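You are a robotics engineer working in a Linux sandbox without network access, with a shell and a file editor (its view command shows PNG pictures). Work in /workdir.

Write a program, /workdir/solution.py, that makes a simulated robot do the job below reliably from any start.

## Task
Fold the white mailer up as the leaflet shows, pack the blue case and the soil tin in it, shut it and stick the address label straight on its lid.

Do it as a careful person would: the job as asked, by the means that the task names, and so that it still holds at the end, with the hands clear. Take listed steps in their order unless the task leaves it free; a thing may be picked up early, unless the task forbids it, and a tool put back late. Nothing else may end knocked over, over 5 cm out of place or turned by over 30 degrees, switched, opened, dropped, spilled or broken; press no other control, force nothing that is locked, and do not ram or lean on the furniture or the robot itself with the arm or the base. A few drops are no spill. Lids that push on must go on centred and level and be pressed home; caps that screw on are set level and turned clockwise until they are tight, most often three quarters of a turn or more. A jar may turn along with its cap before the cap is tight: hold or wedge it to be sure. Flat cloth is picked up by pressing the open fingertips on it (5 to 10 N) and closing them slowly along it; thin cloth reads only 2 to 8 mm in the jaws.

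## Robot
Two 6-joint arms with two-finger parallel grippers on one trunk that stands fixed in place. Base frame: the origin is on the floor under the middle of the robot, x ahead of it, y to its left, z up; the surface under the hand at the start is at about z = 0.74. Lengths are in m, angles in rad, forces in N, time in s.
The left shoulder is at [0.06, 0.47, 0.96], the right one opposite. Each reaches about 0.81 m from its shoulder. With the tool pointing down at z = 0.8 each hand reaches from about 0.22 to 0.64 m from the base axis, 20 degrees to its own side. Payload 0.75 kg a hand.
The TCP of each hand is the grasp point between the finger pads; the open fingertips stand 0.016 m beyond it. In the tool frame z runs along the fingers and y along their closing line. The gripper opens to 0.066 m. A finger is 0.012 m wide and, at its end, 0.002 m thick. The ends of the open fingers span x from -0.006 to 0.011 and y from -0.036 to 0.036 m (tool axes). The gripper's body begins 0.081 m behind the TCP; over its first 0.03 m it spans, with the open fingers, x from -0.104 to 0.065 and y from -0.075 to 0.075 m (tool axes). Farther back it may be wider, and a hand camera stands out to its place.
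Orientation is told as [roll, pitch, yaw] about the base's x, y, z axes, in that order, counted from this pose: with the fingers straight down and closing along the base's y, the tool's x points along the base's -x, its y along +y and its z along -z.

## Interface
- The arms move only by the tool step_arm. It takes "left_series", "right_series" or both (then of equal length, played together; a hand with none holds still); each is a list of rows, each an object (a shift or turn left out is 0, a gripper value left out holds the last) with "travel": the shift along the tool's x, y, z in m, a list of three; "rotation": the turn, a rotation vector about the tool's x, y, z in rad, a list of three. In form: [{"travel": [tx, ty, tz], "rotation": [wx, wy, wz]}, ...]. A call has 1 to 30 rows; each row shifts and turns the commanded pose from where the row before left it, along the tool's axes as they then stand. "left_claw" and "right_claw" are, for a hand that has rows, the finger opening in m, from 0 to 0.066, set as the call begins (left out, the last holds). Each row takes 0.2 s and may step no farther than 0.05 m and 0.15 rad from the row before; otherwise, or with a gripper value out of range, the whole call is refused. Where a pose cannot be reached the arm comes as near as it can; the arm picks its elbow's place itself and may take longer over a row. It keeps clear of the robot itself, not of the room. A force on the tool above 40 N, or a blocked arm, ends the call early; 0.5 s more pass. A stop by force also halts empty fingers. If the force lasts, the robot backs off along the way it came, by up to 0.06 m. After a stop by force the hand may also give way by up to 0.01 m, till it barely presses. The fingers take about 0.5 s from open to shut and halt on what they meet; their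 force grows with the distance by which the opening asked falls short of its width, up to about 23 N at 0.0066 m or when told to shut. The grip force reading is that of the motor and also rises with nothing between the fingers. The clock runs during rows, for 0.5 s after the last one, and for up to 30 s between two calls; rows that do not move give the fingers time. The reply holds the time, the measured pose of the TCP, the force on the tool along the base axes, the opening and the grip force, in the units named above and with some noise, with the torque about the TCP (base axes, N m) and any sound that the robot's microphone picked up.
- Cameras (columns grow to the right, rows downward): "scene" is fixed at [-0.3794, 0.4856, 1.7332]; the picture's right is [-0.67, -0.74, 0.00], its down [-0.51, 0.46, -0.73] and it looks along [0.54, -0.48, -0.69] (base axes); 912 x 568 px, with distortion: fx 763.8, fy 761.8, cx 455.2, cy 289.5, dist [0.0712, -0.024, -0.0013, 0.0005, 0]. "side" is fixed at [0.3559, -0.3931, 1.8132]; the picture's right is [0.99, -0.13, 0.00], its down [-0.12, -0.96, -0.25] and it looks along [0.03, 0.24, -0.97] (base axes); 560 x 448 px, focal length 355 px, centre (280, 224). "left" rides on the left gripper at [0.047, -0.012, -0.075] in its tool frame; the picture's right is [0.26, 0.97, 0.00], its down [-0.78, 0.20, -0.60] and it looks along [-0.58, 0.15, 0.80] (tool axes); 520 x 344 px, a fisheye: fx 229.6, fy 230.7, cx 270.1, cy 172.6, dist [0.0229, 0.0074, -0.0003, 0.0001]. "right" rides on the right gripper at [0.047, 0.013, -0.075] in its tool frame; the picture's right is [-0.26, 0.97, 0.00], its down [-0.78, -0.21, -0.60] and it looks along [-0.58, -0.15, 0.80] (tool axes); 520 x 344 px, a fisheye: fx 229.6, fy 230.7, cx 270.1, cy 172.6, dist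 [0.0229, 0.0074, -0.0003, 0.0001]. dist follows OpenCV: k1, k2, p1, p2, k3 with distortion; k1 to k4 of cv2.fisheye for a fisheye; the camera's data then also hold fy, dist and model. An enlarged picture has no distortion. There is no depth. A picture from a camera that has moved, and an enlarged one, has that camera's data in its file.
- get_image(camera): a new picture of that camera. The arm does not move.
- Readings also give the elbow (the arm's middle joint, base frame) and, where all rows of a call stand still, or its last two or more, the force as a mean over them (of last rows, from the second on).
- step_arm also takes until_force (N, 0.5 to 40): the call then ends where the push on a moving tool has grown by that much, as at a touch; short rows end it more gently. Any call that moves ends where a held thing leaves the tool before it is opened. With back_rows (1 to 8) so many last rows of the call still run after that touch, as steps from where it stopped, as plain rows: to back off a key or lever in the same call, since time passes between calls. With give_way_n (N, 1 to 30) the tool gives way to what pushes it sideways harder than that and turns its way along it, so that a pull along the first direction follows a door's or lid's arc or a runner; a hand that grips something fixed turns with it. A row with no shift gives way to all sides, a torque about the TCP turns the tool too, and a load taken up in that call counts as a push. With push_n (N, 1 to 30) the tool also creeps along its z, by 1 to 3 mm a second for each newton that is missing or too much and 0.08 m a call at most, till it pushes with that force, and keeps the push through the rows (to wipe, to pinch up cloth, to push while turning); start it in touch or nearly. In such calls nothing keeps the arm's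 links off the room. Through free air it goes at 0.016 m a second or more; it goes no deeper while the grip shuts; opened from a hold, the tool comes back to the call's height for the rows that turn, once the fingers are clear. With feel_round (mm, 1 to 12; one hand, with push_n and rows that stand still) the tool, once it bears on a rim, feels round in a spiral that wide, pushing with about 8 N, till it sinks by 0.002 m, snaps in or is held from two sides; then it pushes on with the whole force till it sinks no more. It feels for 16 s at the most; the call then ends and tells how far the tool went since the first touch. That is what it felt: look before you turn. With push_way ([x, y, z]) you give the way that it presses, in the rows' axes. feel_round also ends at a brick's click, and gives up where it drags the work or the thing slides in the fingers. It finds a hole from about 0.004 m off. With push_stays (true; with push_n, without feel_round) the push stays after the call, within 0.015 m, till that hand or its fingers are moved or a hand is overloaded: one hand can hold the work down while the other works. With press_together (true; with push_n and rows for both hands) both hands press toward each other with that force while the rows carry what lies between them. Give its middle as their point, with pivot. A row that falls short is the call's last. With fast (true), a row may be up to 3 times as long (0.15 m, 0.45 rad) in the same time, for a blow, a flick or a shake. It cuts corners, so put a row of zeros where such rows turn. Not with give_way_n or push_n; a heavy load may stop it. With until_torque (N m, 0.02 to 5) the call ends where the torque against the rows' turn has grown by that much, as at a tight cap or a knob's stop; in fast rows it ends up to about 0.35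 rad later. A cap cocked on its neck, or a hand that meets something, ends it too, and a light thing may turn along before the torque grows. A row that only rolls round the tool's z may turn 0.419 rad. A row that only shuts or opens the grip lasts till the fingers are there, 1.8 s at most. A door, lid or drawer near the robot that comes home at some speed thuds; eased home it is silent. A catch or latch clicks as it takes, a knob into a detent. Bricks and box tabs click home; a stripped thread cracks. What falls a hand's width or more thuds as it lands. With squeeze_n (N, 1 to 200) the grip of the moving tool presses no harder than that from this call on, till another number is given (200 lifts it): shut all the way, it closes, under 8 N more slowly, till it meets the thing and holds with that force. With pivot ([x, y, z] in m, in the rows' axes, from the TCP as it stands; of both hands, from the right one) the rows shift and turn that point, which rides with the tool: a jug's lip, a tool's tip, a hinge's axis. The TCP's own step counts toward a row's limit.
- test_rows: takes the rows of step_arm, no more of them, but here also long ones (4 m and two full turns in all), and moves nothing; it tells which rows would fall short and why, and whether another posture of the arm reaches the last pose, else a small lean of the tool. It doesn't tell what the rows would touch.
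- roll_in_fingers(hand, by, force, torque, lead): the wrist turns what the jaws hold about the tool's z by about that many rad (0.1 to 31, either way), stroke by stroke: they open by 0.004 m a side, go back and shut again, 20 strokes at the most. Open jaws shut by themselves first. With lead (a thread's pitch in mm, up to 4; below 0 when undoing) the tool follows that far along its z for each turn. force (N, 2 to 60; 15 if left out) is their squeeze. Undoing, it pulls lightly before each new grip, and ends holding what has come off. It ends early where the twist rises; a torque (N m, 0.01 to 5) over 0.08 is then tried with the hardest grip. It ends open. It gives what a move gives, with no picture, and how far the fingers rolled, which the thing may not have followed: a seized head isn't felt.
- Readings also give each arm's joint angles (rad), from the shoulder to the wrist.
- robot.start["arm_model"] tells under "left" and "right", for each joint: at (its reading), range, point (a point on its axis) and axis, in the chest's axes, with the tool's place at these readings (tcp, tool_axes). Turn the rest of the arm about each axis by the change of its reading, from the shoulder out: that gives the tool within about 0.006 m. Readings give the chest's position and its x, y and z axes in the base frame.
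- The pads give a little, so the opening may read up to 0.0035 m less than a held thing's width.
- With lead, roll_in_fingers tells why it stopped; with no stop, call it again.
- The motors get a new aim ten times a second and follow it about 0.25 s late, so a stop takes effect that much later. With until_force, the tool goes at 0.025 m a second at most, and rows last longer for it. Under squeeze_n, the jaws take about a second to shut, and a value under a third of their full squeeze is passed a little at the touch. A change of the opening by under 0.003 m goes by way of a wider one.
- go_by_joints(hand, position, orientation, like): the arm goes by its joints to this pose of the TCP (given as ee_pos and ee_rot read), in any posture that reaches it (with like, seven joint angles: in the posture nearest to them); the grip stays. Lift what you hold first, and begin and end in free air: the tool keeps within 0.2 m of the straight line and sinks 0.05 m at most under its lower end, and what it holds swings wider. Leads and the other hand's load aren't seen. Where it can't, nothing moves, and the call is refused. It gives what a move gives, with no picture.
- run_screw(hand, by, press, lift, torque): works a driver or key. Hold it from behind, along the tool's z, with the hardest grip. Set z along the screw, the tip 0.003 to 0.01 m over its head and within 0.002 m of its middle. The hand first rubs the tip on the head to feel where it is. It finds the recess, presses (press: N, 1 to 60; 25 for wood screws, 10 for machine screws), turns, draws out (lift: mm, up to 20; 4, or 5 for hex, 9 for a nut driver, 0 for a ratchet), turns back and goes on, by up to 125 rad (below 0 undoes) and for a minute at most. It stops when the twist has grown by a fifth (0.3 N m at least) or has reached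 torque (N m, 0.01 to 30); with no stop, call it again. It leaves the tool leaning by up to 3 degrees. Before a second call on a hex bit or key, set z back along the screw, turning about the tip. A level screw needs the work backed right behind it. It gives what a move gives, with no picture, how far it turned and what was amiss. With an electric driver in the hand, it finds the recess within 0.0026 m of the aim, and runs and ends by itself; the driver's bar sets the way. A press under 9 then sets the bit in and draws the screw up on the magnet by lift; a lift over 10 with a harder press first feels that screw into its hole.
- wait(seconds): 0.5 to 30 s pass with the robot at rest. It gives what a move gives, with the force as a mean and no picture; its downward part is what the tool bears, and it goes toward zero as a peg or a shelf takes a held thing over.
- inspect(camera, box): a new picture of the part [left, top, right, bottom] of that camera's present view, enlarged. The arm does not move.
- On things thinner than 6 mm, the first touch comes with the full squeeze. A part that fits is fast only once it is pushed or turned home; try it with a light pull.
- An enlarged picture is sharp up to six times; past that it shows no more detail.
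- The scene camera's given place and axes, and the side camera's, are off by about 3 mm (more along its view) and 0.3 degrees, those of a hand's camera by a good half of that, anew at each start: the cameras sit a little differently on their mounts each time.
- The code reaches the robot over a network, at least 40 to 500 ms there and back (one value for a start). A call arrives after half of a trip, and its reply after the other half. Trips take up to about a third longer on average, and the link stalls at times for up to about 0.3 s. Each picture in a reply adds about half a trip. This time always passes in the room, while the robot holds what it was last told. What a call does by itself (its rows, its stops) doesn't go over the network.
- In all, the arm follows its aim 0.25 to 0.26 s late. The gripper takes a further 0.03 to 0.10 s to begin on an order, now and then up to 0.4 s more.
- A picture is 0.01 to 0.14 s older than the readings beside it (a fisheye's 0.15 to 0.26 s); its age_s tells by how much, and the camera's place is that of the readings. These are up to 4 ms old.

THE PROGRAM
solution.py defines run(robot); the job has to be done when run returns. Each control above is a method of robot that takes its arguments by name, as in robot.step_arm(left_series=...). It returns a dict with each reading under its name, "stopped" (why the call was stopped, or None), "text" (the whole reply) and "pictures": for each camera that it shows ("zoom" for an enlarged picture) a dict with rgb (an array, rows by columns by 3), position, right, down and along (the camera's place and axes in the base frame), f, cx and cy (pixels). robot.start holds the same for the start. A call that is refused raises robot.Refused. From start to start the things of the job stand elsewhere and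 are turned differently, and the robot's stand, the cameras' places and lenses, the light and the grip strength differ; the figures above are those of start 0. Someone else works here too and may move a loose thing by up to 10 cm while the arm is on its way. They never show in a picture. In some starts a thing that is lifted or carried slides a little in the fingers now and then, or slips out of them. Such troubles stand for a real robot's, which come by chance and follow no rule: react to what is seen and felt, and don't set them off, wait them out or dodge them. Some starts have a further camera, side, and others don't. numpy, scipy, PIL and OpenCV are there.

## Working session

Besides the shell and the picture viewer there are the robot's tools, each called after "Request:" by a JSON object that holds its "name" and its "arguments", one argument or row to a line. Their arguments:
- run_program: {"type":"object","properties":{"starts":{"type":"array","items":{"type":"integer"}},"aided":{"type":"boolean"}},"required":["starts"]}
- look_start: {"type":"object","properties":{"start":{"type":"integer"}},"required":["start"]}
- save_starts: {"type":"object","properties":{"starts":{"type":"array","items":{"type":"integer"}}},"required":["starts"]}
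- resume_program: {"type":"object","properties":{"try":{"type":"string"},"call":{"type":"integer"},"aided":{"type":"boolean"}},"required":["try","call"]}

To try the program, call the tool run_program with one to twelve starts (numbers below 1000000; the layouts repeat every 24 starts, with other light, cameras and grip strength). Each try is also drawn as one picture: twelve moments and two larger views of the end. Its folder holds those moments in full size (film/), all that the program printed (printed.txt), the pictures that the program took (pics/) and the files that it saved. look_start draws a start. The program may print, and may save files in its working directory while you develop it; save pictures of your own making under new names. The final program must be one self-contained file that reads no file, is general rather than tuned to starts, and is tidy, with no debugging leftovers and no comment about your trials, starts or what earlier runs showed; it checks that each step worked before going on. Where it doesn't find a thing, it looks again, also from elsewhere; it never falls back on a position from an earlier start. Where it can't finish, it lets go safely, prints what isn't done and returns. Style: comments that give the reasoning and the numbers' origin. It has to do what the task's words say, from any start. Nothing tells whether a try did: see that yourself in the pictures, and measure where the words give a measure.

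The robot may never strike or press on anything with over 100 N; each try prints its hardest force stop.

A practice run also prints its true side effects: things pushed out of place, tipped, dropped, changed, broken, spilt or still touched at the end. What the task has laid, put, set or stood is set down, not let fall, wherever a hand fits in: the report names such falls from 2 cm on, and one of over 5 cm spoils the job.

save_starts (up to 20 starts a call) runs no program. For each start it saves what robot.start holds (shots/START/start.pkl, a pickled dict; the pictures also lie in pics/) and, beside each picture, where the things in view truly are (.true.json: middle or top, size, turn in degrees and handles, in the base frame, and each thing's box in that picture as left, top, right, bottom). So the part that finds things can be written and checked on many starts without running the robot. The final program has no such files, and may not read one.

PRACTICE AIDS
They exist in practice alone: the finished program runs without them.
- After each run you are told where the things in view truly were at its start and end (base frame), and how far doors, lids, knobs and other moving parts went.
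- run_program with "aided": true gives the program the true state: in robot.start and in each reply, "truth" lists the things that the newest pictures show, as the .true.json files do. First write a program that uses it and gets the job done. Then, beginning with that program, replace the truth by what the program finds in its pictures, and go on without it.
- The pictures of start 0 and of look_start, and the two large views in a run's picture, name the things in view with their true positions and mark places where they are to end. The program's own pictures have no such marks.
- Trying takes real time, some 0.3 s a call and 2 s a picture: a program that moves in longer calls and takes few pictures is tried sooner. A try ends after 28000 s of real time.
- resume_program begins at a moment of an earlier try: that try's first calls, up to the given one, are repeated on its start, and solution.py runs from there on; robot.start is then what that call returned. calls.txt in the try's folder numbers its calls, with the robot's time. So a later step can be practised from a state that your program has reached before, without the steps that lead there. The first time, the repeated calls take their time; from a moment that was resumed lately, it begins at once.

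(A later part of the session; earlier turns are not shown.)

```bash
cd /workdir; cat src/p5*.py
```

```text
# ---------------------------------------------------------------------------------------------
# Motion
# ---------------------------------------------------------------------------------------------

class Ground:
    """How high things may stand on and round the table, on a grid in the room."""

    CELL, CORNER, SIZE = 5.0, np.array([50.0, -750.0]), (170, 300)

    def __init__(self):
        self.cells = np.c_[self.CORNER + self.CELL * grid(*map(np.arange, self.SIZE)), np.zeros(np.prod(self.SIZE))]
        self.table = np.ones(self.SIZE, np.uint8)
        self.settle(self.unseen())

    def unseen(self):
        """What is not known to be free counts as low in the hands' reach, and as tall beyond it."""
        return np.where(self.cells[:, 0] > 620, 330.0, 85.0)

    def carve(self, views, mailer, case, label):
        """A cell is free if it shows green in some picture, lies under the blank or is off the table."""
        free = cKDTree(mailer.points()).query(self.cells, distance_upper_bound=8)[0] < 8
        for view in views:
            near = np.linalg.norm(self.cells - view.pose().p, axis=1) < (450 if view.camera.hand else np.inf)
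            free |= near & (view.sample(self.cells, view.green)[0] > 0.6)
        free, speck = free.reshape(self.SIZE).astype(np.uint8), np.ones((3, 3))
        _, patches = cv2.connectedComponents(cv2.morphologyEx(free, cv2.MORPH_OPEN, speck))
        largest = patches == 1 + np.bincount(patches.ravel())[1:].argmax()
        self.table = cv2.fillConvexPoly(np.zeros_like(free), cv2.convexHull(cv2.findNonZero(largest.astype(np.uint8))), 1)
        taken = cv2.erode(self.table, speck, iterations=3) & (1 - free)
        taken = cv2.morphologyEx(taken, cv2.MORPH_OPEN, speck, iterations=3).ravel()
        heights = np.where(np.linalg.norm(self.cells - case.frame.p, axis=1) < 155, BOARD + case.size[2], self.unseen())
        # The feeder is a block 120 mm square, with its middle 41 mm behind the label's.
        feeder = np.abs(label.frame.inverse()(self.cells)[:, :2] - (0, 41)).max(1)
        self.settle(np.where(feeder < 100, FEEDER * (feeder < 60), taken * heights))

    def settle(self, heights):
        """Takes over heights, adds the robot's own plate, and widens all by a margin of 10 mm."""
        heights = np.where(self.cells[:, 0] < 162, np.maximum(heights, 100), heights)
        self.heights = cv2.dilate(heights.reshape(self.SIZE), cv2.getStructuringElement(cv2.MORPH_ELLIPSE, (5, 5)))

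    def cell(self, points):
        cell = np.clip(np.rint((points[..., :2] - self.CORNER) / self.CELL).astype(int), 0, np.subtract(self.SIZE, 1))
        return cell[..., 0], cell[..., 1]

    def above(self, points):
        """How far points lie over what may stand there."""
        return points[..., 2] - self.heights[self.cell(points)]


class Slipped(Setback):
    """What the hand held has left it."""


Load = namedtuple("Load", "hand thing taken points")        # the hand's pose on taking it; points in its frame


class Rig:
    """The hands and the cameras. Moves are given in `frame`, which is mostly the mailer's."""

    def __init__(self, robot):
        self.robot, self.frame = robot, Pose()
        self.hands = {s: Hand(robot.start, s) for s in SIDES}
        self.cameras = {hand.name: Camera(hand) for hand in self.hands.values()}
        self.wide = {}      # the fixed cameras' whole pictures
        for name, picture in robot.start["pictures"].items():
            if name not in self.cameras:
                self.cameras[name] = Camera()
                self.wide[name] = View(picture, self.cameras[name])
        self.ground = Ground()
        self.mailer = Shape(mailer_panels(), CARD, x=380)
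        self.case, self.tin, self.label = loose_things()
        self.load = None
        self.clicks = self.attempt = 0
        self.squared = self.wiped = False

    def goal(self, hand):
        return self.frame.inverse() @ hand.goal

    def where(self, hand):
        return self.frame.inverse() @ hand.pose()

    def go(self, *moves, step=30, swing=6.3, hold=0, **options):
        """Moves the hands together along straight lines: `step` mm and `swing` degrees a row."""
        paths = {}
        for move in moves:
            path = [move.hand.goal]
            for pose in move.poses:
                path += path[-1].line(self.frame @ pose, step, swing)
            paths[move] = stack(path)
        count = max(1, *(len(path.p) - 1 for path in paths.values()))
        self.follow(paths, np.r_[sweep(0, 1, 1 / (count - 0.5)), np.ones(hold)], **options)

    def follow(self, paths, times, ramp=False, squeeze=None, free=False):
        """Plays paths at the given shares of their length. With `ramp`, pushes change gradually."""
        aims, orders = {}, {"squeeze_n": squeeze} if squeeze else {}
        for (hand, _, claw, push, contact), path in paths.items():
            if hand.leeway(path).min() < min(-5, hand.leeway(path[0]) - 1):
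                raise Setback(f"the {hand.name} hand cannot reach")
            q = np.transpose([np.interp(times, np.linspace(0, 1, len(path.p)), joint) for joint in hand.joints(path).T])
            before, hand.push = hand.push, hand.push if push is None else self.frame.R @ push
            aims[hand] = hand.aims(q, [before + (hand.push - before) * (u if ramp else 1) for u in times], contact)
            hand.goal = path[-1]
            if claw is not None:
                hand.claw, orders[hand.name + "_claw"] = claw, claw / 1e3
        self.play(aims, orders)
        for hand in aims if free else ():
            hand.learn()

    def play(self, aims, orders):
        """Sends the aims as rows, within step_arm's limits of 50 mm, 0.15 rad and 30 rows."""
        rows, at = [], [hand.aim for hand in aims]
        for poses in zip(*aims.values()):
            count = max(len(a.line(b, 45, 8.4)) for a, b in zip(at, poses))
            rows += zip(*[[Pose(a.p + u * (b.p - a.p), a.R @ rotation(u * rotvec(a.R.T @ b.R)))
                           for u in np.arange(1, count + 1) / count] for a, b in zip(at, poses)])
            at = poses
        for first in range(0, len(rows), 30):
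            for hand, poses in zip(aims, zip(*rows[first:first + 30])):
                steps = [(a @ Pose(-TIP)).inverse() @ b @ Pose(-TIP) for a, b in zip((hand.aim,) + poses, poses)]
                orders[hand.name + "_series"] = [dict(travel=list(s.p / 1e3), rotation=list(rotvec(s.R))) for s in steps]
                hand.aim = poses[-1]
            try:
                reply = self.note(self.robot.step_arm(**orders))
            except self.robot.Refused as refusal:
                reply = dict(self.note(self.robot.wait(seconds=0.5)), stopped=str(refusal))
            stop = reply["stopped"] or next((line for line in reply["text"].splitlines()
                                             if "out of reach" in line or "would meet" in line), None)
            if stop and "held thing" in stop and not self.load:
                # Card that slides off a fingertip ends the call too, and does no harm.
                done = first + int(re.search(r"row (\d+)", stop)[1]) - 1
                for hand in aims:
                    hand.aim, hand.aim_known = hand.told, False
                return self.play(dict(zip(aims, zip(*rows[min(done, len(rows) - 1):]))), orders)
            if stop:
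                for hand in aims:
                    hand.rest()
                raise (Slipped if "held thing" in stop else Setback)(stop)

    def note(self, reply):
        for hand in self.hands.values():
            hand.read(reply)
        self.clicks += sum(line.count("click") for line in reply["text"].splitlines() if "heard" in line)
        return reply

    def wait(self, seconds):
        self.note(self.robot.wait(seconds=seconds))

    def arrive(self, *moves, within=1.5, **options):
        """A move through free air, corrected until the hands truly stand at its end."""
        self.go(*moves, free=True, **options)
        for _ in range(2):
            late = [move.hand for move in moves if np.linalg.norm(move.hand.pose().p - move.hand.goal.p) > within]
            if late:
                self.go(*[hand.to() for hand in late], free=True, hold=1)

    def fly(self, hand, pose, claw=None):
        """Takes a hand to a pose by its joints, the shortest way that keeps clear of everything."""
        other, start, end = self.hands[-hand.side], hand.goal, self.frame @ pose
        body = np.vstack([gripper_points(hand.gap)[::2], gripper_points(hand.gap if claw is None else claw)[1::2],
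                          self.load.points if self.load and self.load.hand is hand else ZERO])
        things = cKDTree(np.vstack([self.mailer.points(), other.pose()(gripper_points(other.gap))]))
        routes = [[]] + [via for h in (50, 100, 170) for via in ([start + h * Z], [end + h * Z], [start + h * Z, end + h * Z])]
        routes += [[start + h * Z, self.parking(hand), end + h * Z] for h in (0, 60, 130)]
        best = (-np.inf, None)
        for via in routes:
            if via and hand.leeway(stack(via)).min() < 0:
                continue
            path = self.joint_path(hand, stack([start, *via, end]))
            points = path(body)
            gaps = np.minimum(things.query(points, distance_upper_bound=30)[0], self.ground.above(points)).min(1)
            # 20 mm allow for the arm's lag and sag; less will do near ends that lie nearer themselves.
            need = np.minimum.reduce([gaps[i] + 0.25 * np.linalg.norm(path.p - path.p[i], axis=1) for i in (0, -1)])
            spare = (gaps - np.minimum(need, 20)).min()
            if spare > best[0]:
                best = (spare, path)
            if spare > -2:
                break
        rows = int(np.ceil((len(best[1].p) - 1) / 2))
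        times = np.r_[np.arange(1, rows), rows - 0.4, rows - 0.1, rows] / rows        # easing out
        self.follow({hand.to(claw=claw, push=ZERO): best[1]}, times, free=True)
        if not hand.aim_known:
            self.take_aim(hand, hand.aim)

    def take_aim(self, hand, pose):
        """Rows are relative, so only a move by the joints makes sure where the robot aims."""
        tcp = pose @ Pose(-TIP)
        try:
            reply = self.robot.go_by_joints(hand=hand.name, position=list((tcp.p + TABLE) / 1e3), like=hand.posture,
                                            orientation=list(Rotation.from_matrix(tcp.R @ DOWN).as_euler("xyz")))
        except self.robot.Refused:
            return
        if self.note(reply)["stopped"]:
            hand.rest()
        else:
            hand.aim, hand.aim_known = pose, True

    @staticmethod
    def joint_path(hand, corners):
        """Poses half a row apart, with the joints moving evenly and resting at each corner."""
        corners, q = hand.joints(corners), []
        for a, b in zip(corners, corners[1:]):
            rough = hand.chain(np.linspace(a, b, 9))[0]
            turns = np.linalg.norm(rotvec(np.swapaxes(rough.R[1:], 1, 2) @ rough.R[:-1]), axis=1)
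            rows = 8 * max(np.linalg.norm(np.diff(rough.p, axis=0), axis=1).max() / 40, turns.max() / 0.135)
            q += [a] + list(np.linspace(a, b, 2 * int(rows) + 3))
        return hand.chain(np.array(q))[0]

    @staticmethod
    def parking(hand):
        """Out to the hand's own side, high over the low things and out of the cameras' way."""
        return Pose((330, -350 * hand.side, 190), tool(-Z, Y, X))

    def park(self, hand):
        self.fly(hand, self.frame.inverse() @ self.parking(hand), claw=66)

    def withdraw(self):
        """Takes the hands that are over the mailer out to their sides, where they hide little."""
        for s, hand in self.hands.items():
            at = self.goal(hand)
            aside = Pose((210 * s, np.clip(at.p[1], -20, 20), 170), at.R)
            if s * at.p[0] < 200 or at.p[2] < 120:
                if hand.leeway(self.frame @ aside) > 5 and at.R[2, 2] < -0.8 and self.frame.R[1, 0] < -0.7:
                    self.fly(hand, aside)
                else:
                    self.park(hand)

    def picture(self, name):
        return View(self.robot.get_image(camera=name)["pictures"][name], self.cameras[name])

    def zoom(self, name, points):
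        """An enlarged picture of what lies round some points, or None if they are out of view."""
        wide = self.wide[name]
        pixels, size = wide.pixels(points), np.array(wide.rgb.shape[1::-1])
        low, high = np.clip([pixels.min(0) - 25, pixels.max(0) + 25], 0, size).astype(int)
        if (high - low).min() < 20:
            return None
        reply = self.robot.inspect(camera=name, box=[*low.tolist(), *high.tolist()])
        return View(reply["pictures"]["zoom"], self.cameras[name])

    def look(self, *creases, hands=()):
        """Measures the mailer's place and some creases, and tells whether all was as expected.

        In doubt it searches farther round, at last with all cameras.
        """
        views = [self.zoom(name, self.mailer.points()) for name in (self.wide if creases else ["scene"])]
        views += [self.picture(hand.name) for hand in hands]
        for span, swing, enough in ((0, 0, 0.68), (40, 20, 0.45), (140, 40, 0.45)):
            if span > 100:
                views += [self.picture(name) for name in self.cameras]
            views = [view for view in views if view]
            mailer = measure(views, self.mailer, creases, span, swing)
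            found, shown = agreement(views, mailer)
            expected = all(abs(mailer[crease] - self.mailer[crease]) < 9 for crease in creases)
            if found > max(enough * shown, 30) and (span or expected):
                self.mailer, self.frame = mailer, mailer.frame()
                return not span
        raise Setback("the mailer is not to be seen where it was")

    def approach(self, *moves, creases=()):
        """Flies hands to poses just short of the mailer and looks again: it may have been moved."""
        before = self.frame
        for move in moves:
            self.fly(move.hand, move.poses[0], move.claw)
        self.look(*creases, hands=[move.hand for move in moves])
        self.require(np.abs((before.inverse() @ self.frame)(100 * np.eye(3)) - 100 * np.eye(3)).max() < 15,
                     "the mailer has moved")
        self.arrive(*moves)

    def expect(self, angles):
        self.mailer = self.mailer.but(angles)

    def require(self, condition, trouble):
        if not condition:
            raise Setback(trouble)
```

```bash
cd /workdir; cat src/p6*.py
```

```text
# ---------------------------------------------------------------------------------------------
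# Folding the tray. Places are in the mailer's frame and follow from the blank's outline.
# ---------------------------------------------------------------------------------------------

# A flap that lies on the table: the place on its crease where it is worked, the way and the
# distance to its edge, the side for the gripper's bulky mount, and the way the hand may slant.
Flap = namedtuple("Flap", "name hinge out length bulk aside")
FRONT = {s: Flap("front", np.array([42 * s, -59, 1.5]), -Y, 58.3, s * X, s * X) for s in SIDES}
BACK_EAR = {s: Flap(("back ear", s), np.array([90 * s, 82, 1.5]), s * X, 56.3, Y, -Y) for s in SIDES}
INNER = {s: Flap(("inner", s), np.array([158 * s, 0, 1.5]), s * X, 58.0, Y, -Y) for s in SIDES}


def lean(side, out=0, forward=0, closing=X, bulk=-Y):
    """Tool axes for fingers that point down, with the hand leaning out to its side and forward."""
    return turn(X, forward) @ turn(Y, side * out) @ tool(-Z, closing, bulk)


def on(rig, panel, point, angles=None):
    """A panel's frame at a point of it, as it stands or with some creases at other angles."""
    return rig.mailer.but(angles or {}).folds()[panel] @ Pose(point)


def hover(move, height=70):
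    return move.hand.to(move.poses[0] + height * Z, claw=move.claw)


def press(rig, *moves):
    """Down onto the card: quickly to 8 mm over it, then gently until the hands push as told."""
    rig.go(*[hover(move, 8) for move in moves])
    rig.go(*moves, step=4, hold=1)
    # Where the card lies lower than reckoned, a hand has spent some of its push on the way there.
    sunk = {move.hand: rig.goal(move.hand).p[2] - rig.where(move.hand).p[2] for move in moves if move.push}
    if max(sunk.values(), default=0) > 1.5:
        rig.go(*[hand.to(rig.goal(hand) + -depth * Z) for hand, depth in sunk.items() if depth > 0], hold=1)


def lift(rig, *hands, height=75):
    rig.go(*[hand.to(rig.goal(hand) + 10 * Z, rig.goal(hand) + height * Z, push=ZERO) for hand in hands])


def grasp(rig, *moves):
    """Along the fingers onto the card, and shut."""
    rig.arrive(*[move.hand.to(*move.poses) for move in moves], step=18, within=3)
    rig.go(*[move.hand.to(claw=0) for move in moves], hold=3, squeeze=200)
    # The pads give, so 3 mm of card read about 1.8 mm and empty jaws 0.
    rig.require(all(move.hand.gap > 0.8 for move in moves), "the fingers missed the card")


def holding(rig, side, x, y, gap, force=12):
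    """A crease is stronger than the blank is heavy, so the idle hand pins the floor to the table."""
    R = lean(side, 27, closing=Y, bulk=side * X)
    return rig.hands[side].to(fingertip((x, y, CARD), R, ZERO, gap), claw=gap, push=-force * Z)


def across(flap, tilt, slant):
    """Tool axes with the jaws across a flap, leaning toward its edge and, off the mount, along it."""
    return turn(np.cross(Z, flap.out), tilt) @ turn(np.cross(Z, flap.aside), slant) @ tool(-Z, flap.out, flap.bulk)


def prise(rig, side, flap, slant=0, pinch=6.5):
    """Lifts a flap's edge off the table, where no finger gets under it.

    One fingertip presses just inside the crease. The other pinches the 3 mm edge against it, and
    the hand tips over the pressing one. A tilt of 2.8 degrees over the 68 mm between the tips lets
    the second just touch the table; further tries vary it. A stiffer crease needs a harder `pinch`,
    and the first tip has to press harder still, or it slides. The flap comes to rest about 10 mm up.
    """
    hand = rig.hands[side]
    tilt, pinch = 2.8 + (0, -0.5, 0.6, -1)[rig.attempt % 4], pinch + min(rig.attempt, 2)
    heel = flap.hinge + (flap.length - 63) * flap.out + 1.5 * Z

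    def at(gap, raised=0):
        return fingertip(heel, across(flap, tilt - raised, slant * raised / 36), -flap.out, gap)

    pressing = partial(hand.to, push=-min(3.5 + 1.15 * pinch, 16.5) * Z, contact=at(62).inverse()(heel))
    rig.approach(hand.to(at(66) + 40 * Z, claw=66))
    rig.go(hand.to(at(66) + 4 * Z), step=12)
    rig.go(pressing(at(66)), step=2, hold=1)
    rig.go(pressing(at(57), claw=40), step=2, hold=4, squeeze=pinch)
    rig.go(pressing(*[at(57, raised) for raised in sweep(0, 36, 6)]))
    caught = hand.gap > 46
    rig.go(hand.to(at(57, 36) + 3 * Z, claw=min(hand.gap + 8, 66), push=ZERO), hold=1, squeeze=200)
    rig.go(hand.to(at(57, 36).back(25) + 13 * Z, at(66) + 55 * Z), step=15)
    rig.require(caught, "the edge slipped from the fingertip")
    rig.expect({flap.name: 10})


def fold_over(rig, flap, holder, most, dwell, slant=0, last_tilt=25, stiffness=0):
    """Gets a fingertip under a prised flap and sweeps it over to the angle `most`.

    `stiffness` is the crease's, in N mm per degree of its elastic bend. The soft arms are told the
    force that this gives, and the holder most of its counterpart, so that the blank stays put.
    """
    hand, radius = rig.hands[-holder.hand.side], flap.length - 13

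    def at(angle, gap, beyond=0):
        # Up to 60 degrees the tip keeps 9 mm inside the flap's edge and 11 mm under it.
        place = flap.length * polar(flap.out, Z, angle) + (beyond - 9) * flap.out - 11 * Z
        place = flap.hinge + (place if angle <= 60 else radius * polar(flap.out, Z, angle) + beyond * flap.out)
        tilt = np.interp(angle, (90, most), (10, last_tilt))
        return fingertip(np.maximum(place, (-np.inf, -np.inf, 1.5)), across(flap, tilt, slant), flap.out, gap)

    def push(poses, angle, gap, share=1, **options):
        force = share * stiffness * (9 + 0.42 * angle) / radius * polar(Z, -flap.out, angle)
        rig.go(hand.to(*poses, claw=gap, push=force), holder.hand.to(push=holder.push - 0.6 * force * (1, 1, 0)),
               ramp=True, **options)

    first = np.clip(rig.mailer[flap.name], 10, 80)
    rig.approach(hover(holder), hand.to(at(first, 50, 16) + 60 * Z, claw=50))
    press(rig, holder)
    press(rig, hand.to(at(first, 50, 16)))
    if first < 50:
        push([at(a, 50) for a in (first, *sweep(first, 50, 10))], 50, 50, step=9)
    push([at(a, 50) for a in sweep(max(first, 50), 90, 10)], 90, 50, step=9)
    # Past upright the jaws narrow, to keep the leading finger off the floor.
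    push([at(a, 26) for a in (95, *sweep(95, 125, 12))], 125, 26, step=12)
    push([at(a, 26) for a in sweep(125, most, 10)], most, 26, step=10, hold=2)
    if dwell:
        rig.wait(dwell)
    push([at(a, 26) for a in sweep(most, 75, 15)], 75, 26, share=0, step=18)
    rig.expect({flap.name: 84})
    rig.go(hand.to(at(75, 26, 12) + 40 * Z))
    lift(rig, holder.hand)


def fold_back_ear(rig, s):
    holder = rig.hands[-s].to(Pose((-72 * s, 20, 3.5), lean(-s, 22, bulk=Y)), claw=0, push=-9 * Z)
    fold_over(rig, BACK_EAR[s], holder, most=165, dwell=0)


def fold_front(rig, s):
    """The ears' roots meet the floor at 144 degrees; a long dwell makes up for the smaller bend."""
    fold_over(rig, FRONT[s], holding(rig, -s, -40 * s, 16, 10, 18), most=138, dwell=15, slant=12, last_tilt=14, stiffness=4.9)


def fold_front_ear(rig, s):
    """A push would only tip the standing wall, so the ear is gripped from above and twisted in."""
    hand, holder, first = rig.hands[s], holding(rig, -s, -25 * s, 50, 30), rig.mailer["front ear", s]

    def at(angle):
        return about(np.array([90 * s, -62, 0]), Z, s * angle) @ Pose((132 * s, -62, 36), tool(-Z, Y, s * X))

    rig.approach(hover(holder), hand.to(at(first) + 50 * Z, claw=30))
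    press(rig, holder)
    grasp(rig, hand.to(at(first)))
    rig.go(hand.to(*[at(a) for a in sweep(first, 150, 7.5)]), swing=8, hold=15)
    rig.go(hand.to(*[at(a) for a in sweep(150, 88, 7.8)]), swing=8)
    rig.go(hand.to(claw=20), hold=1)
    rig.expect({("front ear", s): 85})
    lift(rig, hand, height=55)
    lift(rig, holder.hand, height=100)


def raise_back(rig, s):
    """A hand cranks the back wall up by the ear on its side, and keeps hold of it.

    This wall carries the lid and cannot be overfolded, so it has to be held until the first side
    wall locks it. Up to 45 degrees the hand turns with the wall. Then it would meet the robot, so
    the grip is eased and the ear pivots between the pads.
    """
    hand, ear = rig.hands[s], ("back ear", s)
    holder = rig.hands[-s].to(Pose((-32 * s, 0, 3.5), lean(-s, 17, 10)), claw=0, push=-17 * Z)

    def at(angle):
        forward = np.interp(angle, (0, 45, 88), (-8, 37, 25))
        return (on(rig, ear, (127.5 * s, 97.5, 1.5), {"back": angle, ear: 83})
                @ Pose(R=turn(Y, 90 * s) @ lean(s, 0, forward - angle)))

    def crank(start, end, force):
        force = force * polar(Z, -Y, end + 45)
        rig.go(hand.to(*[at(a) for a in sweep(start, end, 8)], push=force),
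               holder.hand.to(push=holder.push - 0.7 * force * Y), step=6, ramp=True)

    angle = np.clip(rig.mailer["back"], 0, 60)
    rig.approach(hover(holder, 85), hand.to(at(angle).back(50), claw=36))
    press(rig, holder)
    grasp(rig, hand.to(at(angle)))
    # The crease's 350 N mm act on a lever of 54 mm; while the grip is rigid, it bears a third of them.
    for end, force in ((12, 4.4), (45, 4.4), (66, 6.5), (85, 5.5)):
        if end == 66:
            rig.go(hand.to(claw=0), squeeze=11, hold=2)
        if end > angle:
            crank(angle, end, force)
            angle = end
    rig.expect({"back": 84, ear: 84})
    for _ in range(4):
        rig.look("back")
        if abs(rig.mailer["back"] - 83) < 3:
            break
        angle += np.clip(83 - rig.mailer["back"], -8, 8)
        rig.go(hand.to(at(angle)), step=4, hold=1)
    rig.require(74 < rig.mailer["back"] < 94, "the back wall did not come up")
    # The hand stays where it truly is, or it would drag the mailer off when the other lets go.
    rig.go(hand.to(Pose(rig.where(hand).p, rig.goal(hand).R), claw=0), squeeze=200, hold=2)
    start = rig.goal(holder.hand)
    rig.go(holder.hand.to(start + 10 * Z, start + (-12 * s, -5, 66), start + (-130 * s, -15, 80), push=ZERO),
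           hand.to(push=-6 * Z), ramp=True)
    # Turned in a little, the ear no longer pivots.
    rig.go(hand.to(about(np.array([90 * s, 59, 0]), Z, -12 * s) @ rig.goal(hand)), hold=2)
    rig.expect({ear: 95})
    # Below 83 degrees the far ear blocks the side wall; past 88 the inner wall jams on the back wall.
    for _ in range(4):
        rig.look("back")
        if abs(rig.mailer["back"] - 85.5) < 1.8:
            break
        tip_back(rig, hand, np.clip(85.5 - rig.mailer["back"], -6, 6))


def tip_back(rig, hand, by):
    """The hand that holds the back wall turns it about its crease."""
    rig.go(hand.to(*[about(59 * Y, X, a) @ rig.goal(hand) for a in sweep(0, by, 6)]), step=6, hold=1)
    rig.expect({"back": rig.mailer["back"] + by})


def roll(rig, s):
    """Rolls a side wall up, over the ears and down again, until its two tabs click into the floor.

    A first sweep with the outer fingertip bends the creases. In a second, the inner one draws the
    wall's edge down while the outer finger backs the wall, and the jaws squeeze it upright low
    down, where they have the most leverage. The other hand holds the tray.
    """
    hand, other, clicks = rig.hands[s], rig.hands[-s], rig.clicks
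    holding_down = rig.frame.R.T @ other.push

    def at(x, z, out, toward=0, gap=0, y=-18):
        return fingertip((s * x, y, z), lean(s, out, max(5, 14 + y / 2)), toward * s * X, gap)

    def outer(gap, out, *places, push=None):
        return hand.to(*[at(x, z, out, 1, gap) for x, z in places], claw=gap, push=push)

    def inner(gap, out, *places):
        return hand.to(*[at(x, z, out, -1, gap) for x, z in places], claw=gap)

    def first_sweep():
        rig.approach(outer(50, 10, (223, 80)))
        press(rig, outer(50, 10, (223, 1.5)))
        # The wall's edge clings to the finger, which carries it round the lowest crease.
        rig.go(outer(50, 10, (209, 2), (202, 23), (191, 50), (172, 74), (148, 92), (120, 103)), step=11)
        rig.go(outer(60, 20, (104, 94), (93, 83)), step=8)
        # Of the two creases at the top, the one that prising has softened would take all of the
        # bend. A push 15 mm above it has half as much leverage again on the other.
        for places, inward, down in (([(82, 80)], 5, 0), ([(75, 76), (70, 68)], 2, 3)):
            rig.go(outer(60, 20, *places, push=(-inward * s, 0, -down)), other.to(push=holding_down + 0.8 * inward * s * X),
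                   step=4, hold=2, ramp=True)
        rig.go(outer(60, 20, (80, 95), (115, 135), (215, 140), push=ZERO), other.to(push=holding_down))
        rig.expect(side_wall(s, 48, 40, 20))

    def second_sweep():
        rig.go(inner(66, 20, (165, 125), (158, 68)))
        rig.go(inner(66, 20, (125, 75), (95, 81), (62, 80), (50, 73)), step=12)

    def gather():
        """A wall that has sprung open again is only pushed back upright."""
        rig.approach(outer(66, 20, (160, 100)))
        rig.go(outer(66, 20, (160, 45)))
        rig.go(outer(66, 20, (100, 45)), step=10)

    def tuck_in():
        for gap, out, x, z in ((58, 18, 46, 60), (52, 12, 48, 46), (44, 5, 55, 33), (38, 0, 59, 20), (32, 0, 65, 12)):
            rig.go(inner(gap, out, (x, z)), step=7)
        rig.go(hand.to(at(88, 13, 0), claw=0), step=3, hold=2, squeeze=200)
        rig.expect({**rolled_wall(s), ("front ear", s): 90, ("back ear", s): 90, "front": 84})
        # Under a lighter squeeze the fingers wipe the inner wall down, so that the tabs catch in the slots.
        rig.go(hand.to(claw=0), squeeze=13, hold=1)
        rig.go(hand.to(at(89, 7, 0), push=-17 * Z), step=1, hold=2, ramp=True)
        rig.go(hand.to(at(89, 9, 0), claw=26, push=ZERO), hold=3, squeeze=200)
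        rig.go(hand.to(at(89.5, 72, 0)), step=25)
        for y, force in ((-18, 10), (-31, 14), (15, 14)):
            if rig.clicks < clicks + 2:
                rig.go(hand.to(at(88, 70, 0, y=y), claw=3), hold=1)
                rig.go(hand.to(at(88, 60, 0, y=y), push=-force * Z), step=3, hold=2)
                rig.go(hand.to(at(88, 75, 0, y=y), push=ZERO))

    for _ in range(3):
        try:
            if rig.mailer["outer", s] < 25:
                first_sweep()
            (second_sweep if rig.mailer["inner", s] < 42 else gather)()
            tuck_in()
        except Setback:
            # The other hand keeps its hold meanwhile.
            rig.go(hand.to(rig.goal(hand) + 5 * Z, claw=66, push=ZERO), other.to(push=holding_down), hold=2, squeeze=200)
            rig.go(hand.to(rig.goal(hand).back(50) + 30 * Z))
        if rig.clicks >= clicks + 2:
            return
        rig.fly(hand, Pose((200 * s, -10, 150), lean(s, 15, 5, Y, -s * X)))
        rig.look(("outer", s), ("inner", s), hands=[hand])
        if s not in open_sides(rig):
            return
        rig.fly(hand, at(200, 140, 20))
    raise Setback("the side wall's tabs do not catch")


def side_grip(rig, s, forward=5):
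    """Where a hand grips a rolled side wall to hold the tray."""
    return rig.hands[s].to(Pose((89.5 * s, -18, 38), lean(s, 0, forward)), claw=28)


def hold_side(rig, move):
    grasp(rig, move)
    rig.go(move.hand.to(push=-8 * Z), hold=1)


def let_go(rig, hand, gap=28, back=50):
    rig.go(hand.to(claw=gap, push=ZERO), hold=2, squeeze=200)
    rig.go(hand.to(rig.goal(hand).back(back)), step=20)


def open_sides(rig):
    return [s for s in SIDES if rig.mailer["outer", s] < 82]


def roll_first(rig, s):
    raise_back(rig, -s)
    try:
        roll(rig, s)
    except Setback:
        tip_back(rig, rig.hands[-s], -36)       # let go upright, it would fling the tray over
        raise
    let_go(rig, rig.hands[-s], back=60)
    rig.expect({"back": 84, ("back ear", -s): 86})


def roll_second(rig):
    s = open_sides(rig)[0]
    holder = side_grip(rig, -s)
    rig.approach(hover(holder, 45))
    hold_side(rig, holder)
    roll(rig, s)
    let_go(rig, holder.hand)
```

```bash
cd /workdir; cat src/p7*.py
```

```text
# ---------------------------------------------------------------------------------------------
# Packing, shutting and labelling
# ---------------------------------------------------------------------------------------------

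def find(rig, thing, hands=()):
    """Looks for a loose thing where it was last seen, then farther round with all cameras."""
    centre = thing.frame.p
    for span in (60, 180):
        views = [rig.zoom(name, centre + block((-span, span), (-span, span), (0, 20))) for name in rig.wide]
        views = [view for view in views if view] + [rig.picture(hand.name) for hand in hands]
        score, frame = spot(views, thing, centre, span, centre[2])
        if score > 0.42:
            if thing is not rig.label:
                frame = spot(views, thing, frame.p, 20, support(rig, frame.p))[1]
            thing.frame = frame
            return
    raise Setback(f"the {thing.name} is not to be seen where it was")


def support(rig, place):
    """The height of what lies under a place: the mailer's floor, the board or the table."""
    if (np.abs(rig.mailer.frame().inverse()(place)[:2]) < (85, 58)).all():
        return CARD
    return BOARD if rig.ground.above(place * (1, 1, 0)) < 0 else 0.0


def berth(rig, thing):
    """Where a thing goes in the tray, and tool axes that can put it there.

    The wings and the tuck flap need the 15 mm along the side and front walls. The case lies in
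    front, so that the gripper's rail clears the standing lid; over the tin the hand leans forward.
    """
    if thing is rig.case:
        return Pose((0, -18, CARD)), [lean(1, out, closing=Y, bulk=s * X) for out in (20, 10, 30) for s in (-1, 1)]
    return Pose((22, 27, CARD)), [lean(1, 0, forward) for forward in (22, 30)]


def choose_grip(rig, thing):
    """The hand's pose on a thing, and relative to it, that is reached best at both ends of the way."""
    hand, (target, axes) = rig.hands[1], berth(rig, thing)
    other = cKDTree((rig.tin if thing is rig.case else rig.case).points())
    tray, options = cKDTree(rig.mailer.points()), []
    for R, yaw, tip in itertools.product(axes, range(0, 360, 15 if thing.round else 180), (0, -12, 12, -24, 24)):
        grip = fingertip(5 * Z, R, ZERO, 0)
        # Tipping the jaws sideways is a last resort; the thing then rights itself between them.
        pose = thing.frame @ flat(0, 0, yaw) @ Pose(abs(tip) / 3 * Z, turn(np.cross(R[:, 1], Z), tip)) @ grip
        body = pose(gripper_points(thing.size[1] + 16))
        room = min(other.query(body)[0].min(), tray.query(body)[0].min(), rig.ground.above(pose(GRIPPER)).min(), 10)
        reach = min(hand.leeway(stack([pose, pose + 70 * Z, rig.frame @ target @ grip + 80 * Z])).min(), 20)
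        options.append((reach + 10 * min(reach, 0) + 3 * room - abs(tip), pose, grip))
    return max(options, key=lambda option: option[0])[1:]


def pick_up(rig, thing):
    """The right hand takes the case or the tin and brings it beside the tray, low over the table."""
    hand = rig.hands[1]
    for _ in range(4):
        seen, pose = thing.frame.p, rig.frame.inverse() @ choose_grip(rig, thing)[0]
        rig.fly(hand, pose + 70 * Z, claw=66)
        find(rig, thing, [hand])
        if np.linalg.norm(thing.frame.p - seen) < 15:
            break
    pose, thing.grip = choose_grip(rig, thing)
    pose = rig.frame.inverse() @ pose
    rig.fly(hand, pose + 35 * Z, claw=min(thing.size[1] + (8 if thing.frame.p[2] == CARD else 24), 66))
    rig.arrive(hand.to())
    rig.go(hand.to(pose), step=12, hold=1)
    rig.go(hand.to(claw=0), hold=4, squeeze=200)
    rig.require(abs(hand.gap + 1.5 - thing.size[1]) < 4, f"the fingers missed the {thing.name}")
    rig.load = Load(hand, thing, hand.goal, hand.goal.inverse()(thing.points()))
    lift(rig, hand, height=30)


def set_down(rig, thing):
    hand, (target, axes) = rig.hands[1], berth(rig, thing)
    pose = target @ (thing.grip or fingertip(5 * Z, axes[0], ZERO, 0))
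    rig.approach(hand.to(pose + 80 * Z))
    rig.require(hand.gap > thing.size[1] - 6, f"the {thing.name} has left the fingers")
    press(rig, hand.to(pose, push=-2 * Z))
    rig.load, thing.frame = None, rig.frame @ target
    rig.go(hand.to(claw=thing.size[1] + 6, push=ZERO), hold=3)
    lift(rig, hand, height=80)


def check_packed(rig, thing):
    if thing.frame.p[2] == CARD:
        hand = rig.hands[1]
        rig.fly(hand, Pose((30, -10, 130), lean(1, 10, 20, bulk=Y)), claw=66)
        find(rig, thing, [hand])
        target = berth(rig, thing)[0]
        thing.placed = (np.abs((rig.frame.inverse() @ thing.frame).p - target.p) < (18, 9, 1)).all()


def crease_tuck(rig):
    """The right hand grips the tuck flap from the side and twists it to 110 degrees."""
    hand, holder, first = rig.hands[1], side_grip(rig, -1, forward=15), rig.mailer["tuck"]

    def at(angle):
        return on(rig, "tuck", (50, 269.5, 1.5), {"tuck": angle}) @ Pose(R=tool(-X, Z, -Y))

    rig.approach(hover(holder, 45), hand.to(at(first).back(60), claw=40), creases=["lid"])
    hold_side(rig, holder)
    grasp(rig, hand.to(at(first)))
    rig.go(hand.to(*[at(a) for a in sweep(first, 110, 7.5)]), swing=8, hold=5)
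    rig.go(hand.to(*[at(a) for a in sweep(110, 58, 7.5)]), swing=8)
    rig.expect({"tuck": 54})
    let_go(rig, hand, 24, 70)
    let_go(rig, holder.hand)


def wing_grip(rig, s, angle):
    """From above and outside, so that the hand clears the lid while it turns the wing in."""
    return (on(rig, ("wing", s), (119.5 * s, 192, 1.5), {("wing", s): angle})
            @ Pose(R=tool(polar(-Y, -s * X, 41), Z, -s * X)))


def crease_wing(rig, s):
    """Twists a wing in as far as the wrist goes, then squeezes it flat on the lid and stays.

    It has to spring back to more than square to slip in beside the side wall. The other hand
    holds the lid meanwhile, and is told the counterpart of the push.
    """
    hand, other, wing = rig.hands[s], rig.hands[-s], ("wing", s)
    if rig.mailer[wing] < 45:
        grasp(rig, hand.to(wing_grip(rig, s, rig.mailer[wing])))
        rig.go(hand.to(*[wing_grip(rig, s, a) for a in sweep(rig.mailer[wing], 108, 7.5)]), swing=8, hold=8)
        rig.go(hand.to(*[wing_grip(rig, s, a) for a in sweep(108, 58, 7.5)]), swing=8)
        rig.expect({wing: 57})
        let_go(rig, hand, 24, 60)
    lid, first = on(rig, "lid", ZERO).R, rig.mailer[wing]

    def axes(yaw):
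        return lid @ turn(Y, s * yaw) @ tool(polar(-s * X, -Y, 35), Z, -Y)

    def at(angle, gap=42, yaw=12):
        """The front fingertip on the wing's outside; the other finger passes behind the lid."""
        return Pose(on(rig, wing, (112.5 * s, 179, 0), {wing: angle}).p, axes(yaw)) @ Pose(
            -np.sign(axes(yaw)[:, 1] @ lid[:, 2]) * (gap / 2 + 1) * Y)

    def push(poses, force, gap, **options):
        rig.go(hand.to(*poses, claw=gap, push=-s * force * X), other.to(push=0.8 * s * force * X), ramp=True, **options)

    rig.fly(hand, at(first) + (45 * s, 0, 15), claw=42)
    rig.arrive(hand.to(at(first) + 10 * s * X))
    push([at(a) for a in (first, *sweep(first, 120, 12))], 5, 42, step=7)
    push([at(130, 30, 6)], 5, 30, hold=1)
    push([at(142, 22, 6)], 3, 22, hold=1)
    push([Pose(on(rig, "lid", (52 * s, 179, 4.5)).p, axes(0))], 0, 0, hold=4)
    rig.require(hand.gap > 3.5, "the wing slipped from the fingers")
    rig.expect({wing: 172})
    rig.wait(2)


def crease_wings(rig):
    hands = rig.hands
    grips = {s: wing_grip(rig, s, rig.mailer["wing", s]) for s in SIDES}
    rig.approach(*[hands[s].to(grips[s].back(60), claw=40) for s in SIDES])
    grasp(rig, hands[-1].to(grips[-1]))
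    crease_wing(rig, 1)
    if rig.mailer["wing", -1] >= 45:
        let_go(rig, hands[-1], 24, 60)
    crease_wing(rig, -1)
    # A new crease is stiff enough to push the tray about. So while both hands have the lid, they
    # give it a first bend, and press down lest the tray tip instead.
    first, hinge = rig.mailer["lid"], on(rig, "lid", (0, 117, 1.5)).p
    held = {hand: about(hinge, X, -first) @ rig.goal(hand) for hand in hands.values()}
    for start, end, down in ((first, first, 4), (first, 48, 4), (48, 22, 0)):
        rig.go(*[hand.to(*[about(hinge, X, a) @ pose for a in sweep(start, end, 6)], push=-down * Z)
                 for hand, pose in held.items()], step=10, ramp=True, hold=1)
        rig.expect({"lid": end})
    # The jaws open wide and forward, for the wings spring out between them.
    front = on(rig, "lid", ZERO).R[:, 2]
    rig.go(*[hand.to(rig.goal(hand) + 22 * front, claw=66, push=ZERO) for hand in hands.values()], hold=2)
    rig.expect({("wing", s): 98 for s in SIDES})
    rig.go(*[hand.to(rig.goal(hand) + 48 * s * X, rig.goal(hand) + (100 * s, 0, 30)) for s, hand in hands.items()], step=20)


def behind_lid(rig, angle, height, off=0):
    """The left fingertips on the lid's outside, `height` above its crease, coming from the left."""
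    return Pose(on(rig, "lid", (-32, 117 + height, -off), {"lid": angle}).p, tool((0.72, -0.2, -0.66), (0, -0.85, 0.5), Z))


def shut(rig):
    """The right fingertips steer the tuck flap, and by it the lid, in behind the front wall.

    The left ones follow the lid near its crease, keep the tray from sliding and press it home.
    """
    hand, other = rig.hands[1], rig.hands[-1]
    first, rest = rig.mailer["lid"], rig.mailer["tuck"]

    def flap(lid, tuck):
        return on(rig, "tuck", (-15, 271.5, -2), {"lid": lid, "tuck": tuck}).p

    def force(lid, tuck):
        """The push that balances both creases, at 5.8 N mm per degree of elastic bend."""
        levers = [flap(lid, tuck) - on(rig, name, (0, y, 1.5), {"lid": lid}).p for name, y in (("lid", 117), ("tuck", 231.5))]
        moments = 5.8 * np.array([0.6 * min(lid - first, 9 + 0.42 * lid), tuck - rest])
        return np.r_[0, np.linalg.solve([(-lever[2], lever[1]) for lever in levers], moments)]

    def axes(forward):
        return lean(1, 22 - 0.4 * forward, forward)

    rig.approach(hand.to(Pose(flap(first, rest) + 40 * Z, axes(5)), claw=0),
                 other.to(behind_lid(rig, first, 25) + (-20, 25, 50), claw=0))
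    rig.arrive(hand.to(Pose(flap(first, rest) + 8 * Z, axes(5))), other.to(behind_lid(rig, first, 25, 8)))
    # Each stage: angles of lid and tuck flap to pass through, the right hand's lean, the left one's push.
    for path, forward, backing in (([(first, rest), (first + 8, 62), (first + 14, 75)], 10, 1), ([(48, 88), (54, 97)], 18, 3),
                                   ([(62, 101)], 25, 4), ([(70, 101)], 25, 5), ([(76, 100)], 25, 5)):
        path = [(max(lid, first), max(tuck, rest)) for lid, tuck in path]
        inward = on(rig, "lid", ZERO, {"lid": path[-1][0]}).R[:, 2]
        rig.go(hand.to(*[Pose(flap(*angles), axes(forward)) for angles in path], push=force(*path[-1])),
               other.to(*[behind_lid(rig, lid, 25, 5) for lid, _ in path], push=backing * (inward - 0.3 * Y)),
               step=6, ramp=True)
        rig.expect(dict(zip(("lid", "tuck"), path[-1])))
    start = rig.goal(hand)
    rig.go(hand.to(start + (0, -15, 3), start + (0, -35, 25), push=ZERO),
           other.to(behind_lid(rig, 80, 25), push=(0, -2, -12)), ramp=True, step=8)
    rig.expect({"lid": 98, "tuck": 82})
    rig.go(other.to(rig.goal(other) + (-60, 0, 80), push=ZERO), hand.to(rig.goal(hand) + (40, 0, 50)))


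def square_up(rig):
    """Front and back still lean out by 6 degrees. Pushed upright, they stay by the ears' friction."""
    def at(s, y, z=45):
        return Pose((0, -s * y, z), lean(1, 22, 8) if s > 0 else lean(-1, 28, -10, bulk=Y))

    hands = rig.hands
    rig.approach(*[hand.to(at(s, 85, 100), claw=0) for s, hand in hands.items()])
    rig.arrive(*[hand.to(at(s, 80)) for s, hand in hands.items()])
    rig.go(*[hand.to(at(s, 67), push=8 * s * Y) for s, hand in hands.items()], step=2, hold=4, ramp=True)
    rig.expect({"front": 90, "back": 89, "lid": 93, "tuck": 87})
    rig.go(*[hand.to(at(s, 85, 47), push=ZERO) for s, hand in hands.items()], step=5, ramp=True)
    lift(rig, *hands.values(), height=55)
    rig.squared = True


# The left hand takes the label by the near left corner of the end that stands over the feeder,
# with one finger under it. The fingers point along its width, 30 degrees down.
LABEL_GRIP = Pose((-22, -37, -2), tool(polar(polar(X, Y, 3), -Z, 30), Z, Y))
LID_TOP = 59.5


def fetch_label(rig):
    hand, label = rig.hands[-1], rig.label

    def at(x=0, y=0, z=0):
        return rig.frame.inverse() @ label.frame @ (LABEL_GRIP + (x, y, z))

    for _ in range(4):
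        seen = label.frame.p
        rig.fly(hand, at(-40, 0, 45), claw=22)
        find(rig, label, [hand])
        if np.linalg.norm(label.frame.p - seen) < 15:
            break
    rig.arrive(hand.to(at(-40, 0, 45), at(-35)))
    rig.go(hand.to(at()), step=10, hold=1)
    rig.go(hand.to(claw=0), hold=4, squeeze=200)
    rig.load = Load(hand, label, hand.goal, LABEL_GRIP.inverse()(block((-35, 35), (-43, 43), (-40, 0))))
    rig.go(hand.to(at(0, -10, 10)), step=4)         # peeled toward the free end
    rig.go(hand.to(at(0, -20, 60)), step=8)
    view = rig.zoom("scene", label.points())
    if view and spot([view], label, label.frame.p, 4, FEEDER)[0] > 0.5:
        rig.load = None
        raise Setback("the label has stayed on its feeder")


def lay_label(rig):
    """The label hangs at 38 degrees. Its low edge touches first, and the hand unrolls it from there."""
    hand = rig.hands[-1]
    holder = rig.hands[1].to(Pose((22, 0, LID_TOP), lean(1, 20, 5)), claw=0, push=-4 * Z)

    def at(x, y, z):
        return LABEL_GRIP + (x + 4, y - 2, z + 2 + LID_TOP)

    rig.approach(hand.to(at(11, 0, 65)), holder.hand.to(holder.poses[0] + (70, 0, 60), claw=0))
    rig.arrive(hand.to(at(11, 0, 50)))
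    rig.go(hand.to(at(11, 0, 36), at(6, 0, 25), at(2.5, 0, 15), at(0, 0, 6)), step=4, hold=1)
    rig.go(hover(holder, 40))
    press(rig, holder)
    rig.load = None
    rig.go(hand.to(at(0, 0, 8), claw=10), hold=2)
    rig.go(hand.to(at(-10, -6, 8), at(-30, -15, 12), at(-60, -15, 40)), step=8)
    lift(rig, holder.hand, height=50)


def check_labelled(rig):
    """The label is as white as the lid; its print shows that it lies there."""
    area = rig.frame(grid(np.arange(-30, 30), np.arange(-38, 38), [LID_TOP]))
    view = rig.zoom("scene", area)
    white = view.sample(area, view.white)[0]
    rig.label.placed = np.mean(white < 0.7 * np.nanpercentile(white, 80)) > 0.04


def wipe_label(rig):
    """Opening the pressed fingers wipes outward from the middle, and does not drag the mailer."""
    hand = rig.hands[-1]
    lanes = [Pose((0, y, LID_TOP), lean(-1, 0, 8)) for y in (0, 12, 24, 36, -12, -24, -36)]
    rig.approach(hand.to(lanes[0] + 40 * Z, claw=0))
    for lane in lanes:
        rig.go(hand.to(lane + 8 * Z, claw=0), hold=2)
        rig.go(hand.to(lane, push=-4 * Z), step=4, hold=1)
        rig.go(hand.to(claw=66), hold=2)
        rig.go(hand.to(lane + 10 * Z, push=ZERO))
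    lift(rig, hand, height=40)
    rig.wiped = True
```

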